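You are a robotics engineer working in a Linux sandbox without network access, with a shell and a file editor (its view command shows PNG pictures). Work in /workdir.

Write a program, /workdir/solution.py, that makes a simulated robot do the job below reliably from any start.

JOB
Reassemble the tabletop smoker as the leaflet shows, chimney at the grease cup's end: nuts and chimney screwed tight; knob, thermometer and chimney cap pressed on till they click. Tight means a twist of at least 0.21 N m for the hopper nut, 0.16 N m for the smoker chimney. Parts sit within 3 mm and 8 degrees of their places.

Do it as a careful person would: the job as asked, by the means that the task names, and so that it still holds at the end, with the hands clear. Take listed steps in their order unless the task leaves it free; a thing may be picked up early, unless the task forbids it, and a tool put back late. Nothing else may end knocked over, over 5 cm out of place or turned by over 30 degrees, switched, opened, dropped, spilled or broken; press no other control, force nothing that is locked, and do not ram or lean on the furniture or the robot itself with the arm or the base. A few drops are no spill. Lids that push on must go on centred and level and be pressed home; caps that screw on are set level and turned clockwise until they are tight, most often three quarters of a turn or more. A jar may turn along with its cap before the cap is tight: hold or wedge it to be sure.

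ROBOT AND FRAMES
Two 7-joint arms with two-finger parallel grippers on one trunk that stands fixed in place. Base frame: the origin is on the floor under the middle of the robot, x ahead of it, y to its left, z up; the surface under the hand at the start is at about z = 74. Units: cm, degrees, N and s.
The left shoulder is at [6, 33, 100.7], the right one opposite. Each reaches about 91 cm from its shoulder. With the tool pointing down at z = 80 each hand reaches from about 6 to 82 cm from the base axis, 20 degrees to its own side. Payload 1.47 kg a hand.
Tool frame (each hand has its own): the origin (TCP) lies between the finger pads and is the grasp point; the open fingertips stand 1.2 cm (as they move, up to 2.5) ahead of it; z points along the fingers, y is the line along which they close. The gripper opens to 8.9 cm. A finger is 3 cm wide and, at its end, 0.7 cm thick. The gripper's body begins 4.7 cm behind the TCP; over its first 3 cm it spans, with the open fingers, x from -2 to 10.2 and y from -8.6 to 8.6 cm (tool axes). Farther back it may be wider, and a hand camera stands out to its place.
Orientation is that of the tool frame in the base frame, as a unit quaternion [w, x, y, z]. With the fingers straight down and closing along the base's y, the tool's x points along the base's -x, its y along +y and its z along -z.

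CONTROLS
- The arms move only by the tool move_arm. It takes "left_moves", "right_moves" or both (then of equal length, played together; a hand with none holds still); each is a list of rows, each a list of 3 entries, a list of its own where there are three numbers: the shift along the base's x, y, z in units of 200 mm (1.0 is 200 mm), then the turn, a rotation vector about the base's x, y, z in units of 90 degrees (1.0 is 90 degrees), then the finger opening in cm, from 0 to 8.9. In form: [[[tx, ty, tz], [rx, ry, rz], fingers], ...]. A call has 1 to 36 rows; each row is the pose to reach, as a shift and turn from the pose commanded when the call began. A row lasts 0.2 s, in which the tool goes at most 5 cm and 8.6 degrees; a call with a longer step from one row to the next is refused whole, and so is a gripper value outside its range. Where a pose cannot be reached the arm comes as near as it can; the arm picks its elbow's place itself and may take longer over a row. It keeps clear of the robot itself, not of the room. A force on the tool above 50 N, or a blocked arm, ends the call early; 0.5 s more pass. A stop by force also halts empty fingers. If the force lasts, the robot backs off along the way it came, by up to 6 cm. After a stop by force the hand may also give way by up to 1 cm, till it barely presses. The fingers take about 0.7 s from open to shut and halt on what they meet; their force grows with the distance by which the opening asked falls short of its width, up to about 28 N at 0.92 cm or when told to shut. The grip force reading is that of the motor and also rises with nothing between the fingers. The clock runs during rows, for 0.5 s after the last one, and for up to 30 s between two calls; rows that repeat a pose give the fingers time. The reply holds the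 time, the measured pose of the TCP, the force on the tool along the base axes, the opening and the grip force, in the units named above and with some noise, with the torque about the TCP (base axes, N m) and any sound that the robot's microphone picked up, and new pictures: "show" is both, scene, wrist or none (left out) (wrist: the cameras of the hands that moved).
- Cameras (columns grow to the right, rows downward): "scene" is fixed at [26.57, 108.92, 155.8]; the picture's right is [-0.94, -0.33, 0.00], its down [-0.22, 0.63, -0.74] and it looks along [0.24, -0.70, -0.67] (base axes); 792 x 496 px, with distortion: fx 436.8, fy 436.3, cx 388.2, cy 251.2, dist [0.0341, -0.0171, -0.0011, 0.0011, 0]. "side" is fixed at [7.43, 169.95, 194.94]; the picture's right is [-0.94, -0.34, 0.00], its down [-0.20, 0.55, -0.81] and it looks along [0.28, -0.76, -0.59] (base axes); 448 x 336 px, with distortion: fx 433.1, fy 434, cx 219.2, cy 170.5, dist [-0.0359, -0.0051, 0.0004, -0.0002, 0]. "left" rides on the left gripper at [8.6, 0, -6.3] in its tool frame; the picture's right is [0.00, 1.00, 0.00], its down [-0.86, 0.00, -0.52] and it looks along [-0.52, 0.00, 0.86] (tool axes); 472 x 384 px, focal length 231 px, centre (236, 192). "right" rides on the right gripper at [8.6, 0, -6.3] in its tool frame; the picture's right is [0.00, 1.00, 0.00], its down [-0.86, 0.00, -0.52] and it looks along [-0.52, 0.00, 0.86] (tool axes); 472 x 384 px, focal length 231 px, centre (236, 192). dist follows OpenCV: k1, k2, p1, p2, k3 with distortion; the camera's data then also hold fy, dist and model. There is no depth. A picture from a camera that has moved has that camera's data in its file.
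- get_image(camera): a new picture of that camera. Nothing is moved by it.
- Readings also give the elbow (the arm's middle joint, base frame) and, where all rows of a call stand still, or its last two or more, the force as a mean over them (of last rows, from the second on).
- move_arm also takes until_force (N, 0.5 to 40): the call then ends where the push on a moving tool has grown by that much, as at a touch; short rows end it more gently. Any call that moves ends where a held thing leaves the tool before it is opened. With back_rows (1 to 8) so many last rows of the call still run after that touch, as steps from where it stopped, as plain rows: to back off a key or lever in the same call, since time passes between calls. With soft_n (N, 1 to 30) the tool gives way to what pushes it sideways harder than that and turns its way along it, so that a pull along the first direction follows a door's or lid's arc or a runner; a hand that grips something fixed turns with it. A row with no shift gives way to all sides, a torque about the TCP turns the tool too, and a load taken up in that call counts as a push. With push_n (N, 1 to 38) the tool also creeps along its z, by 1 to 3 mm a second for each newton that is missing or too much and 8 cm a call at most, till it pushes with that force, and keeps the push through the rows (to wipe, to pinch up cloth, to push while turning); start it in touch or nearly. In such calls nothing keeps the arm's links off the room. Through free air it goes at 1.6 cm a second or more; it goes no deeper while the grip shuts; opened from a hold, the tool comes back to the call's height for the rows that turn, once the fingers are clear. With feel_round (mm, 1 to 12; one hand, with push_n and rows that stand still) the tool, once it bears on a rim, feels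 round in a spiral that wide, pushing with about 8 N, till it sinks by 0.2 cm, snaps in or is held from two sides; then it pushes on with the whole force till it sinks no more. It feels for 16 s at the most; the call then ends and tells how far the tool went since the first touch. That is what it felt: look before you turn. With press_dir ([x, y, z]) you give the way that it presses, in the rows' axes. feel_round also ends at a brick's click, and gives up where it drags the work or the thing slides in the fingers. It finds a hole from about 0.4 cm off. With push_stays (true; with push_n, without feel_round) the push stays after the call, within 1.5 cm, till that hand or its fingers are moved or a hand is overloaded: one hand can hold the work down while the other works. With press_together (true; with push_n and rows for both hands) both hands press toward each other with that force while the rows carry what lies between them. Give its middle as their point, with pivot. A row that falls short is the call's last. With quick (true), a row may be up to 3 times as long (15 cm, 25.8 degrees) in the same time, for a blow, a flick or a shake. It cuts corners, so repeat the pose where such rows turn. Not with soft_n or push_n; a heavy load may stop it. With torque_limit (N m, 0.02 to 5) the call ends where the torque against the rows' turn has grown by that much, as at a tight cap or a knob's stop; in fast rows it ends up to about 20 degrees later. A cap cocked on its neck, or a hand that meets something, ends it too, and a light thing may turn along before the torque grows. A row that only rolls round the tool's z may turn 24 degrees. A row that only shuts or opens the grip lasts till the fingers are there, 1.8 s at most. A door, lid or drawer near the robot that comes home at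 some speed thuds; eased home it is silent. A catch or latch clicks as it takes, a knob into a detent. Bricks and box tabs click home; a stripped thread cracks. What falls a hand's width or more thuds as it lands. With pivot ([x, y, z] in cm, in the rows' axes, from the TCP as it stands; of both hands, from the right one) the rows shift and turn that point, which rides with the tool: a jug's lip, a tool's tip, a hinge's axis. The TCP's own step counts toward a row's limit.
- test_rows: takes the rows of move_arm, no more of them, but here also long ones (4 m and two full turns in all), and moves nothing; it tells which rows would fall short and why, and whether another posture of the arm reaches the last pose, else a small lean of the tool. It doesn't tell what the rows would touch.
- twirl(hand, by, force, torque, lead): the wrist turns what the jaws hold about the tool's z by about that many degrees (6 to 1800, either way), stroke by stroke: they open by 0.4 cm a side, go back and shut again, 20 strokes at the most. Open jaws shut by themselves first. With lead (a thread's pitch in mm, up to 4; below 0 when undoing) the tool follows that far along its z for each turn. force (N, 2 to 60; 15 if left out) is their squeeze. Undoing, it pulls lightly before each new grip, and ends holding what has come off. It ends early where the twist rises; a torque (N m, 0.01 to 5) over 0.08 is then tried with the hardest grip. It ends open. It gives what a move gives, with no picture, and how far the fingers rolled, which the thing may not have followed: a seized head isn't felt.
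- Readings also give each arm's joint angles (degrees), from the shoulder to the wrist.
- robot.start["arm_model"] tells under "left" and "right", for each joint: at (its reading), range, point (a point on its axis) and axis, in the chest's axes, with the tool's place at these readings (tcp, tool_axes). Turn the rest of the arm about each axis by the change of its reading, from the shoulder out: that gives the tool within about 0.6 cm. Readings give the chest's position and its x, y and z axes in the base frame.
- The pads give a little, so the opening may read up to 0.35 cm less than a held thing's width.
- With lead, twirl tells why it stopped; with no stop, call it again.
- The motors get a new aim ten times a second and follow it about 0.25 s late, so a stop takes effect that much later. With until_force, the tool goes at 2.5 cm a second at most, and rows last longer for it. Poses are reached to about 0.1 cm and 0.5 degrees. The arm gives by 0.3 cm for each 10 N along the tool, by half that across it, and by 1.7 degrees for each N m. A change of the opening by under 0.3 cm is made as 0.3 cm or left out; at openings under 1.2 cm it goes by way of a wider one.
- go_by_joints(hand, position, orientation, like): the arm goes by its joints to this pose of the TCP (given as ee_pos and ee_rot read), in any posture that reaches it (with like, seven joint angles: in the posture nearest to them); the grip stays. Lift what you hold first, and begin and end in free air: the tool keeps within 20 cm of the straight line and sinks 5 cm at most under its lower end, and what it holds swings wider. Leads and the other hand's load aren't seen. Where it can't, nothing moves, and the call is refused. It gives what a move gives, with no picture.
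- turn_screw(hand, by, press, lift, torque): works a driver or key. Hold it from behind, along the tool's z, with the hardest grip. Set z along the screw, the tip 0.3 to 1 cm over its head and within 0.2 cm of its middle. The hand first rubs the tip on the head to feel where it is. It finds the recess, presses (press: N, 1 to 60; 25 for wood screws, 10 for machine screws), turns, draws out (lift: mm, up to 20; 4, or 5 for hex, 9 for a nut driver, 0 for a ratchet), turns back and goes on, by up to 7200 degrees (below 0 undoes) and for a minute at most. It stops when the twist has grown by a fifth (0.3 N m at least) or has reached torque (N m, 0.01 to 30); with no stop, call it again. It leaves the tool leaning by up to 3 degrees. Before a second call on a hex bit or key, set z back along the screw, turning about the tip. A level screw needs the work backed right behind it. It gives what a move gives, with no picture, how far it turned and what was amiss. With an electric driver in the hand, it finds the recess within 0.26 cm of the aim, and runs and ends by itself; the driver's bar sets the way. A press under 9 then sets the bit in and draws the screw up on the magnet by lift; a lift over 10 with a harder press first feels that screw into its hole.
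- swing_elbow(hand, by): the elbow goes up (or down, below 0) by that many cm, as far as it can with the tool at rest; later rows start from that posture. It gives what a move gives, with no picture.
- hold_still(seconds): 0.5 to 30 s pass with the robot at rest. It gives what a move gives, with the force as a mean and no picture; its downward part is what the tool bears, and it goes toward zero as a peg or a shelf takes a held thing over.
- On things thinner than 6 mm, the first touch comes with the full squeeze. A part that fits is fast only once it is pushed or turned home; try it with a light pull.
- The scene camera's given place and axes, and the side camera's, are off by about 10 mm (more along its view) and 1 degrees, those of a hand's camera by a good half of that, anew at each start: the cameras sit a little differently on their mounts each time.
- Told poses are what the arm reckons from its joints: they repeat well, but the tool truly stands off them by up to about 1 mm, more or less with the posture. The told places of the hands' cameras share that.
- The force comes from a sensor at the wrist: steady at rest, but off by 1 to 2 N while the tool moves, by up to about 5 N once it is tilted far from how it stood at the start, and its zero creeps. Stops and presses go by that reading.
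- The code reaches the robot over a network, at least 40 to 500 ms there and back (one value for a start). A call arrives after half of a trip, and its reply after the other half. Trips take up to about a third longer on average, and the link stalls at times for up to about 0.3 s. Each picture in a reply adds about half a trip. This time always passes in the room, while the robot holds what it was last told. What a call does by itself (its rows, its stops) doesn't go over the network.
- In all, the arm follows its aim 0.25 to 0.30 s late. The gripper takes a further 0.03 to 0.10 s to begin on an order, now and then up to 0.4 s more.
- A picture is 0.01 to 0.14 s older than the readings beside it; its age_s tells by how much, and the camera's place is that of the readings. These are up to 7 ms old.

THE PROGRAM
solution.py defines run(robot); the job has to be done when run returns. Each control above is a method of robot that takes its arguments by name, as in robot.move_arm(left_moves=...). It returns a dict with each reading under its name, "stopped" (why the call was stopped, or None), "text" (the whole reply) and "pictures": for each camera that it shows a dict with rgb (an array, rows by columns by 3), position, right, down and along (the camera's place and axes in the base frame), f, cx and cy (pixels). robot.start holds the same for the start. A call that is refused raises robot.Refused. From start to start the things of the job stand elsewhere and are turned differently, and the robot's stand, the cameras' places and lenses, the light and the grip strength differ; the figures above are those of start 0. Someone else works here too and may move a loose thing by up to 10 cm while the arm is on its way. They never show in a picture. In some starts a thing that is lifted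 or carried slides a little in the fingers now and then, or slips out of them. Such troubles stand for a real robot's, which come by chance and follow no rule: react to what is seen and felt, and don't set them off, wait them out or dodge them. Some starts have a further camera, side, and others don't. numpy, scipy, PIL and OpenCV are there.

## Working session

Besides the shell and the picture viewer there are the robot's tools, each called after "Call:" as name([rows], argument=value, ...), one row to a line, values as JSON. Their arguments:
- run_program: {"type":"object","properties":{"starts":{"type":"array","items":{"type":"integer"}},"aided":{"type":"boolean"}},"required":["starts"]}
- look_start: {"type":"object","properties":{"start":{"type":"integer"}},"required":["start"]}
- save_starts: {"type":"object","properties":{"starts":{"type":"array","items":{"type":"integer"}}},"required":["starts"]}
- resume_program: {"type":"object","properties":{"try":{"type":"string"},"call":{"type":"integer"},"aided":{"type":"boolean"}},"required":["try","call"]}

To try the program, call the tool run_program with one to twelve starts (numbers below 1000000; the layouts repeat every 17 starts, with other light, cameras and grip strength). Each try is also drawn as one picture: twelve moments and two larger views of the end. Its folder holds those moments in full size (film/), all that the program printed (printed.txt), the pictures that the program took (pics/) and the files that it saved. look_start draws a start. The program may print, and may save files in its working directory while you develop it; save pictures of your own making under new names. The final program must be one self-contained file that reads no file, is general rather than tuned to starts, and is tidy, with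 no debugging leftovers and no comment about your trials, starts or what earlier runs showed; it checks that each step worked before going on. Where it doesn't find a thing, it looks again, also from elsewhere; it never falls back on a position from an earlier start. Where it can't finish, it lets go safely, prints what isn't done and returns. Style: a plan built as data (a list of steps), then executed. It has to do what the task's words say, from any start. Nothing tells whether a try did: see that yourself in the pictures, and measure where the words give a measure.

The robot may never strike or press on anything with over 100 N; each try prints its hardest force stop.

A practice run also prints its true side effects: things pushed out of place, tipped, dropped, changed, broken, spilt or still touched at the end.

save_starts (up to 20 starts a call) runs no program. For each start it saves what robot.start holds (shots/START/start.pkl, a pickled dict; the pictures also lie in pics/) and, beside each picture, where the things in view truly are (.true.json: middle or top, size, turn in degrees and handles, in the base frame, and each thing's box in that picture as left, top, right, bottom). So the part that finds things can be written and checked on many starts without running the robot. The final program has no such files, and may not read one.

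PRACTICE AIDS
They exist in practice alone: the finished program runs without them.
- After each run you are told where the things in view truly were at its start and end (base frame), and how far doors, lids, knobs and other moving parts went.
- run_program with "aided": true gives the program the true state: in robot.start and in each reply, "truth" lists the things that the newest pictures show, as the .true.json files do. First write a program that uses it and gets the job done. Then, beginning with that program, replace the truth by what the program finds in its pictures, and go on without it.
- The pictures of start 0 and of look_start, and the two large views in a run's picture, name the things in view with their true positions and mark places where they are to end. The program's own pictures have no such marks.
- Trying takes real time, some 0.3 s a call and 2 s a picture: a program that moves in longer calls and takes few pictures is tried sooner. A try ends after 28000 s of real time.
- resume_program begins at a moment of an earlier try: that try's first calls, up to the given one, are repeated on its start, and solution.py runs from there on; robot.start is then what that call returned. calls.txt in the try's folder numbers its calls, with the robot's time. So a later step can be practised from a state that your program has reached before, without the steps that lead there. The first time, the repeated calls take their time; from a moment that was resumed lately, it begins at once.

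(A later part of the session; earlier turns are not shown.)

```bash
cd /workdir && wc -l src/*.py dev/*.py && cat src/00_head.py src/10_mesh.py src/20_models.py
```

```text
   106 src/00_head.py
   124 src/10_mesh.py
   162 src/20_models.py
   154 src/30_arm.py
   357 src/40_see.py
   350 src/50_scene.py
   365 src/60_plan.py
   534 src/70_job.py
    22 dev/det.py
    19 dev/det2.py
    38 dev/drop.py
    12 dev/e1.py
    22 dev/e2.py
    42 dev/fall.py
    13 dev/fing.py
   105 dev/lib.py
    45 dev/lib0.py
    47 dev/log.py
    53 dev/m_parts.py
    33 dev/m_smoker.py
    32 dev/mkcases.py
    31 dev/opt.py
    46 dev/pfit.py
    28 dev/plan.py
    14 dev/plot.py
    12 dev/slips.py
    11 dev/t.py
     8 dev/t1.py
    15 dev/t2.py
     9 dev/t3.py
    17 dev/top.py
    58 dev/x1.py
    21 dev/x2.py
    17 dev/x3.py
  2922 total
"""Reassemble the tabletop smoker with two arms and their wrist cameras.

Lengths are in cm, angles in degrees, poses are 4 x 4 matrices in the base frame.
"""
import contextlib
import itertools
from collections import namedtuple

import cv2
import numpy as np
from scipy.optimize import least_squares
from scipy.spatial.transform import Rotation

UP = np.array([0.0, 0.0, 1.0])
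TABLE = 74.0


class Trouble(Exception):
    """A step did not come out as it should."""


# ---------------------------------------------------------------- poses

def turn(vector):
    """Rotation matrix of a rotation vector."""
    return cv2.Rodrigues(np.radians(np.asarray(vector, float)))[0]


def turn_vector(matrix):
    return Rotation.from_matrix(matrix).as_rotvec(degrees=True)


def frame(position, axes=None):
    matrix = np.eye(4)
    matrix[:3, 3] = position
    if axes is not None:
        matrix[:3, :3] = axes
    return matrix


def at(x=0.0, y=0.0, z=0.0, yaw=0.0):
    return frame([x, y, z], turn([0, 0, yaw]))


def inverse(pose):
    return frame(-pose[:3, :3].T @ pose[:3, 3], pose[:3, :3].T)


def carry(pose, points):
    return np.asarray(points, float) @ pose[:3, :3].T + pose[:3, 3]


def shifted(pose, shift):
    return frame(pose[:3, 3] + shift, pose[:3, :3])


def nudged(pose, change):
    """The pose shifted by change[:3] and turned about its origin by change[3:]."""
    return frame(pose[:3, 3] + change[:3], turn(change[3:]) @ pose[:3, :3])


def turned_about(pose, point, angle):
    """The pose turned about the upright line through a point."""
    return at(*point, yaw=angle) @ at(*-point) @ pose


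def turn_between(first, second):
    return turn_vector(second[:3, :3] @ first[:3, :3].T)


def close_to(first, second, distance, angle):
    return length(first[:3, 3] - second[:3, 3]) < distance and length(turn_between(first, second)) < angle


def bearing(vectors):
    return np.degrees(np.arctan2(vectors[..., 1], vectors[..., 0]))


def yaw_of(pose):
    return bearing(pose[:3, 0])


def tilt_of(pose):
    return float(np.degrees(np.arccos(np.clip(pose[2, 2], -1, 1))))


def heading(angle):
    return np.array([np.cos(np.radians(angle)), np.sin(np.radians(angle)), 0.0])


def wrap(angle, period=360.0):
    return (angle + period / 2) % period - period / 2


def length(vector):
    return float(np.linalg.norm(vector))


def ramp(values, low, high):
    return np.clip((values - low) / (high - low), 0, 1)


def unit(vectors):
    return vectors / (np.linalg.norm(vectors, axis=-1, keepdims=True) + 1e-12)


# ---------------------------------------------------------------- solids

def outline(z, width, depth, radius=0.0):
    """A level rectangle with rounded corners."""
    corners = np.array([[1, 1], [-1, 1], [-1, -1], [1, -1]]) * [width / 2 - radius, depth / 2 - radius]
    steps = np.linspace(0, 90, 6) if radius else [0]
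    return np.array([[x, y, z] + radius * heading(90 * k + a) for k, (x, y) in enumerate(corners) for a in steps])


def loft(colour, rings, place=None):
    """A skin over rings that follow one another; a ring shrunk to a point closes it."""
    rings = np.array(rings)
    return [(colour, rings if place is None else carry(place, rings))]


def capped(rings):
    return [np.broadcast_to(rings[0].mean(0), rings[0].shape), *rings,
            np.broadcast_to(rings[-1].mean(0), rings[-1].shape)]


def lathe(colour, profile, place=None, sides=24):
    """A solid of revolution from (radius, z) pairs."""
    circle = np.array([heading(a) for a in np.arange(sides) * 360 / sides]) * (1 + 3.3 / sides ** 2)
    return loft(colour, [circle * radius + z * UP for radius, z in profile], place)


def rod(colour, radius, low, high, place=None):
    return lathe(colour, [(0, low), (radius, low), (radius, high), (0, high)], place, 24 if radius > 0.7 else 16)


def block(colour, width, depth, low, high, place=None, radius=0.0):
    return loft(colour, capped([outline(z, width, depth, radius) for z in (low, high)]), place)


def cushion(colour, width, depth, low, high, radius):
    """A block whose upright and upper edges are rounded."""
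    rings = [outline(high - radius * (1 - sine), width - 2 * radius * (1 - cosine), depth - 2 * radius * (1 - cosine),
                     radius * cosine + 0.001) for cosine, sine, _ in map(heading, np.linspace(0, 90, 5))]
    return loft(colour, capped([outline(low, width, depth, radius)] + rings))


def fence(colour, width, depth, wall, low, high, radius, place=None):
    """A rectangular wall, given by its outside."""
    inner = (width - 2 * wall, depth - 2 * wall, max(radius - wall, 0.05))
    return loft(colour, [outline(low, width, depth, radius), outline(high, width, depth, radius),
                         outline(high, *inner), outline(low, *inner)], place)


def pipe(colour, radius, path):
    """A round bar along a path in the x-z plane."""
    path = np.array([[x, 0, z] for x, z in path], float)
    along = unit(np.gradient(path, axis=0))
    circle = np.array([heading(a)[:2] for a in np.arange(16) * 22.5]) * radius
    return loft(colour, [p + circle @ [np.cross([0, 1, 0], t), [0, 1, 0]] for p, t in zip(path, along)])


class Solid:
    """A triangle mesh that tells which of its edges a camera sees."""

    def __init__(self, skins):
        vertices, faces, colours, edges, count = [], [], [], [], 0
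        for colour, rings in skins:
            levels, n = rings.shape[:2]
            index = count + np.arange(levels * n).reshape(levels, n)
            after = np.roll(index, -1, 1)
            quad = len(faces) + np.arange((levels - 1) * n).reshape(levels - 1, n)
            faces += np.stack([index[:-1], after[:-1], after[1:], index[1:]], -1).reshape(-1, 4).tolist()
            colours += [colour] * quad.size
            edges.append(np.stack([index[:-1], index[1:], quad, np.roll(quad, 1, 1)], -1).reshape(-1, 4))
            edges.append(np.stack([index[1:-1], after[1:-1], quad[:-1], quad[1:]], -1).reshape(-1, 4))
            vertices.append(rings.reshape(-1, 3))
            count += levels * n
        self.vertices = v = np.concatenate(vertices)
        faces, edges = np.array(faces), np.concatenate(edges)
        self.normals = unit(np.cross(v[faces[:, 2]] - v[faces[:, 0]], v[faces[:, 3]] - v[faces[:, 1]]))
        self.edges = edges[np.linalg.norm(v[edges[:, 0]] - v[edges[:, 1]], axis=1) > 1e-4]
        self.sharp = (self.normals[self.edges[:, 2]] * self.normals[self.edges[:, 3]]).sum(1) < 0.87
        triangles = np.concatenate([faces[:, :3], faces[:, [0, 2, 3]]])
        corners = v[triangles]
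        area = np.linalg.norm(np.cross(corners[:, 1] - corners[:, 0], corners[:, 2] - corners[:, 0]), axis=1) / 2
        self.triangles, self.areas = triangles[area > 1e-5], area[area > 1e-5]
        self.colours = np.array(colours * 2)[area > 1e-5]
        self.middle = (v.min(0) + v.max(0)) / 2
        self.radius = np.linalg.norm(v[:, :2], axis=1).max()
        self.bound = np.linalg.norm(v - self.middle, axis=1).max()
        self.probes = self.surface_points(60)[0]
        self.dust = self.surface_points(int(30 * area.sum()))[0].astype(np.float32)

    def hides(self, eye, points, slack=0.12):
        """Which points lie behind this solid as seen from the eye (all in the solid's frame)."""
        a, b, c = (self.vertices[self.triangles] - eye).transpose(1, 0, 2)
        volume = (a * np.cross(b, c)).sum(1)
        sides = [(np.cross(p, q) * np.sign(volume)[:, None]).T.astype(np.float32) for p, q in ((a, b), (b, c), (c, a))]
        rays = points - eye
        rays = (rays - slack * unit(rays)).astype(np.float32)
        u, v, w = (rays @ side for side in sides)
        return ((u > 0) & (v > 0) & (w > 0) & (u + v + w > np.abs(volume))).any(1)

    def contour(self, eye, spacing):
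        """Points on the creases and silhouettes in view, as (first vertex, second vertex, share of the way)."""
        start, end = self.vertices[self.edges[:, 0]], self.vertices[self.edges[:, 1]]
        facing = [((eye - start) * self.normals[self.edges[:, k]]).sum(1) > 0 for k in (2, 3)]
        shown = (facing[0] != facing[1]) | (self.sharp & facing[0])
        ends = np.cumsum(np.linalg.norm(end - start, axis=1) * shown)
        marks = np.arange(spacing / 2, ends[-1], spacing)
        which = np.searchsorted(ends, marks)
        share = 1 - (ends[which] - marks) / np.linalg.norm(end - start, axis=1)[which]
        points = start[which] + share[:, None] * (end - start)[which]
        seen = ~self.hides(eye, points + 0.03 * unit(sum(self.normals[self.edges[which, k]] for k in (2, 3))))
        return self.edges[which[seen], 0], self.edges[which[seen], 1], share[seen]

    def outline_points(self, eye, spacing):
        first, second, share = self.contour(eye, spacing)
        along = self.vertices[second] - self.vertices[first]
        return self.vertices[first] + share[:, None] * along, unit(along)

    def surface_points(self, count):
        """Evenly spread points on the surface, with their colours."""
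        ends = np.cumsum(self.areas)
        k = np.arange(count) + 0.5
        which = np.searchsorted(ends, k / count * ends[-1])
        s, t = np.sqrt(k * 0.7548777 % 1)[:, None], (k * 0.5698403 % 1)[:, None]
        a, b, c = self.vertices[self.triangles[which]].transpose(1, 0, 2)
        return a * (1 - s) + b * s * (1 - t) + c * s * t, self.colours[which]


# ---------------------------------------------------------------- the smoker and its parts
# The smoker's frame lies on the table under the middle of the firebox, x toward the deck.
# A part's frame lies under the middle of its foot.

WOOD, STEEL, DARK, RED, YELLOW, BLUE, WHITE = range(7)
SIGNS = (1, -1)
ON_SIDE = frame([0, 0, 0], turn([0, 90, 0]))


def smoker_base():
    skins = fence(DARK, 26.62, 18.62, 0.36, 2.28, 13.44, 1.17) + block(DARK, 26.5, 18.5, 2.3, 2.9, radius=1.17)
    for k in SIGNS:
        skins += block(STEEL, 24.7, 0.75, 11.3, 11.6, at(0, k * 8.575))
        skins += block(STEEL, 1.1, 12, 9.2, 9.5, at(k * 12.4))
        skins += block(STEEL, 13.14, 0.34, 2.9, 3.6, at(0, k * 5.4))
        skins += block(DARK, 18.4, 7.67, 2.3, 6.85, at(22.55, k * 6.89))
        skins += lathe(STEEL, [(0.68, 6.85), (0.68, 13.9), (0.4, 13.9), (0.4, 16), (0.25, 16.2), (0, 16.2)],
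                       at(19.5, k * 9.2), 16)
        skins += block(STEEL, 0.6, 1.55, 4, 5.4, at(19.5 + k * 4.5))
        for j in SIGNS:
            skins += block(STEEL, 0.34, 1.4, 2.9, 3.6, at(j * 6.4, k * 4.54))
            skins += block(STEEL, 0.6, 0.45, 4, 6.65, at(19.5 + k * 4.5, j))
    skins += block(DARK, 1.09, 6.1, 2.3, 6.85, at(13.9)) + block(DARK, 7.19, 6.1, 2.3, 6.85, at(28.15))
    skins += block(DARK, 10.1, 6.1, 2.3, 4, at(19.5))
    skins += lathe(DARK, [(3.15, 2.9), (3.15, 3.5), (2.9, 3.5), (2.9, 2.9)])
    skins += fence(STEEL, 5.45, 5.85, 0.25, 6.85, 7.95, 0.5, at(28.3))
    skins += fence(STEEL, 6.42, 2.8, 0.25, 6.85, 8.17, 0.5, at(28.3, 8.2))
    skins += rod(STEEL, 0.27, 6.85, 8.05, at(28.3, -7.3))
    return skins + lathe(DARK, [(0, 2.37), (2.7, 2.37), (2.7, 4.55), (2.4, 4.55), (2.4, 2.7), (0, 2.7)], at(-16.8))


def beaker(radius, height, wall):
    inner = radius - wall
    return lathe(STEEL, [(0, 0), (radius, 0), (radius, height), (inner, height), (inner, wall), (0, wall)])


def grille(colour, width, depth, high, rim, bar, pitch, fin):
    skins = fence(colour, width, depth, rim, 0, high, 0.68) + block(colour, bar, fin, high, 2.4)
    return skins + sum((block(colour, bar, depth - 2 * rim, 0, high, at(k * pitch)) for k in range(-3, 4)), [])


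def auger():
    section = [(0.28, 0.11), (1.24, 0.11), (1.24, -0.11), (0.28, -0.11)]
    flight = [[r * heading(z * 200) + (z + dz) * UP for r, dz in section] for z in np.linspace(-3.65, 3.65, 57)]
    return rod(STEEL, 0.32, -4.93, 4.93, ON_SIDE) + loft(STEEL, flight, ON_SIDE)


def hopper():
    skins = loft(RED, [outline(0, 7.7, 6.0, 0.7), outline(0, 8.3, 6.6, 1), outline(4.05, 11.02, 9, 1.9),
                       outline(9, 11.02, 9, 1.9), outline(9, 10.38, 8.4, 1.6), outline(6.07, 10.38, 8.4, 1.6),
                       outline(6.07, 9.14, 7.25, 0.96), outline(4.05, 9.14, 7.25, 0.96)])
    for k in SIGNS:
        skins += block(RED, 3.18, 6.3, 6.57, 7.04, at(0, k * 7.65))
        skins += lathe(RED, [(0.5, 7.04), (0.49, 7.06), (0.48, 7.04)], at(0, k * 9.2), 16)
    return skins


def hood():
    skins = loft(RED, capped([outline(0.5, 26.56, 18.56), outline(3.48, 26.56, 18.56), outline(6.68, 26.56, 11.63)]))
    skins += lathe(STEEL, [(2.28, 6.68), (2.28, 7.95), (1.85, 7.95), (1.85, 6.68)], at(9.2, -1.2))
    skins += lathe(STEEL, [(0.92, 6.68), (0.92, 7.08), (0.28, 7.08), (0.28, 6.68)], at(-8.8, 1.2))
    arch = [(3.5, 6.68), (3.5, 9), (3.2, 9.7), (2.5, 10)]
    return skins + pipe(DARK, 0.66, [(-x, z) for x, z in arch] + arch[::-1])


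def hand(gap, margin=0.0):
    """The fingers and the front of the gripper's body, in the tool's frame."""
    tip = fingertip(gap) + margin
    skins = block(DARK, 7, 15, -8, -5.4 + margin, at(-0.7))
    for k in SIGNS:
        def section(z, width, inner, outer):
            return outline(z, width + 2 * margin, outer - inner + 2 * margin) + [0, k * (gap + inner + outer) / 2, 0]
        skins += loft(DARK, capped([section(tip - 3.9 - margin, 3.2, 0, 1.1), section(tip, 3.1, 0, 0.7)]))
        skins += loft(DARK, capped([section(tip - 7.5, 3, 0.5, 4.1), section(tip - 4.9, 3, 0.4, 3.6),
                                    section(tip - 3.9 - margin, 3, 0.3, 2.2)]))
    return skins


def fingertip(gap):
    """How far the fingertips stand ahead of the TCP."""
    return np.sqrt(5.5 ** 2 - (gap / 2 - 0.894) ** 2) - 3.004


SHAPES = {
    "smoker": smoker_base(),
    "cradle": block(BLUE, 10.4, 3.2, 0, 0.4) + block(BLUE, 14.8, 2.2, 0, 0.25)
    + sum((block(BLUE, 0.5, 1.8, 0.4, 1.6, at(k * 4.4)) for k in SIGNS), [])
    + sum((block(BLUE, 0.5, 0.4, 1.6, 2.4, at(k * 4.4, j * 0.7)) for k in SIGNS for j in SIGNS), []),
    "leaflet": block(STEEL, 18.5, 42, 0, 0.3, at(9.25))
    + block(STEEL, 35, 42, -0.2, 0, frame(0.3 * UP, turn([0, -60, 0])) @ at(17.5)),
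    "stand": block(BLUE, 6, 4.4, 0, 2.6) + block(BLUE, 10.4, 2.2, 0, 0.25),
    "knob": lathe(STEEL, [(0, 1.1), (0.33, 1.1), (0.33, 0), (1.48, 0), (1.48, 1.5), (1.29, 1.75), (0, 1.75)]),
    "fan": cushion(DARK, 5.55, 1.96, 0, 5.55, 0.15) + rod(STEEL, 0.95, -1, 1, at(z=2.78, yaw=90) @ ON_SIDE),
    "motor": block(STEEL, 4.62, 5.02, 0, 1.76) + block(DARK, 3.95, 2.32, 1.76, 4.35)
    + cushion(YELLOW, 2.18, 3.75, 2.2, 4.52, 0.3),
    "auger": auger(),
    "hopper": hopper(),
    "nut": lathe(YELLOW, [(0.43, 0), (1, 0), (1, 0.36), (1.46, 0.36), (1.46, 1.41), (0.43, 1.41), (0.43, 0)]),
    "guard": grille(STEEL, 9.46, 7.45, 0.3, 0.52, 0.35, 1.18, 3.2),
    "cover": block(RED, 11.2, 9.2, 0.5, 0.69, radius=1.96)
    + lathe(DARK, [(0.52, 0.69), (0.52, 1.78), (1.19, 1.78), (1.19, 2.78), (0, 2.78)]),
    "cup": beaker(2.2, 4.76, 0.2),
    "pot": beaker(2.8, 3.6, 0.2),
    "plate": lathe(DARK, [(0, 0), (2.43, 0), (2.43, 0.32), (0.5, 0.32), (0.5, 3.9), (0, 3.9)]),
    "baffle": block(STEEL, 11.94, 9.92, 4.66, 4.83) + block(STEEL, 3.96, 0.23, 4.83, 6.17)
    + sum((block(STEEL, 11.94, 0.2, 0, 4.66, at(0, k * 4.86)) for k in SIGNS), []),
    "pan": loft(STEEL, capped([outline(z, 25.27, 15.6, 0.82) for z in (0, 0.88)] + [outline(z, 24.73, 15.06, 0.55) for z in (0.88, 0.32)]))
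    + block(STEEL, 5.94, 0.25, 0.32, 1.76),
    "grate": grille(DARK, 12.6, 17.5, 0.45, 0.55, 0.4, 1.57, 3.4),
    "hood": hood(),
    "thermometer": lathe(WHITE, [(0, 0), (0.25, 0), (0.25, 2.45), (0.75, 2.45), (0.75, 2.8), (2.1, 2.8), (2.1, 3.6), (1.92, 3.88), (0, 3.88)]),
    "chimney": lathe(STEEL, [(1.5, 0), (1.8, 0), (1.8, 6.55), (1.5, 6.55), (1.5, 0)])
    + lathe(STEEL, [(0, 6.5), (0.6, 6.5), (0.6, 7.2), (0.29, 7.2), (0.29, 8.46), (0, 8.46)], sides=16),
    "cap": lathe(DARK, [(0, 0), (2.61, 0), (2.61, 0.12), (1, 1.2), (1, 2.36), (0, 2.36)]),
}
SOLIDS = {kind: Solid(skins) for kind, skins in SHAPES.items()}
# What to look for in a plan of the table. Of the auger often just the shaft stands out.
PATTERNS = {kind: [solid] for kind, solid in SOLIDS.items()}
PATTERNS["auger"].append(Solid(SHAPES["auger"][:1]))


def resting(solid, pose):
    """The pose, shifted so that the solid's middle is over the origin and its lowest point at height 0."""
    return shifted(pose, -np.r_[carry(pose, solid.middle)[:2], carry(pose, solid.vertices)[:, 2].min()])


def toppled(kind, angle, yaw=0):
    """A part tipped over by this angle, and the 360 degrees after which it looks the same."""
    return resting(SOLIDS[kind], frame([0, 0, 0], turn([0, angle, 0])) @ at(yaw=yaw)), 360


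def tipping_angle(solid):
    """Let go at a smaller tilt than this, a solid falls back on its foot."""
    heights = solid.vertices[:, 2] - solid.vertices[:, 2].min()
    return np.degrees(np.arctan2(np.abs(solid.vertices[heights < 0.05, :2]).max(0).min(), solid.probes[:, 2].mean()))


# How each thing may rest on the table, and after how many degrees of yaw it looks the same (0: always).
UPRIGHT = np.eye(4)
ROUND = ("knob", "nut", "cup", "pot", "plate", "thermometer", "chimney", "cap")
RESTS = {kind: [(UPRIGHT, 0 if kind in ROUND else 180)] for kind in SHAPES}
RESTS.update({kind: [(UPRIGHT, 360)] for kind in ("smoker", "hood")})
RESTS["leaflet"] = [(at(yaw=-40), 80)]
RESTS["chimney"].append(toppled("chimney", 90))
RESTS["auger"] = [(at(z=height), 180) for height in (1.3, 1.65, 2.0)]
# Further ways in which a part may lie after a fall.
FALLEN = {kind: [toppled(kind, 90)] for kind in ("cup", "pot", "knob", "nut")}
FALLEN.update({
    "thermometer": [toppled("thermometer", 57), (toppled("thermometer", 180)[0], 0)],
    "cap": [toppled("cap", 126), (toppled("cap", 180)[0], 0)],
    "plate": [toppled("plate", 118)],
    "fan": [toppled("fan", 90, 90)],
    "motor": [toppled("motor", 97), toppled("motor", 104, 90), toppled("motor", 180)],
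    "guard": [toppled("guard", 155)],
    "baffle": [toppled("baffle", 90), toppled("baffle", 90, 90)],
    "hopper": [toppled("hopper", 41, 90), toppled("hopper", 90)]})
# Turns after which a part looks much the same.
ALIKE = {kind: frame(height * UP, turn([0, 180, 0]))
         for kind, height in (("chimney", 6.55), ("cup", 4.76), ("pot", 3.6), ("knob", 1.75), ("nut", 1.41))}
ALIKE.update(hood=at(yaw=180), auger=frame([0, 0, 0], turn([180, 0, 0])))
```

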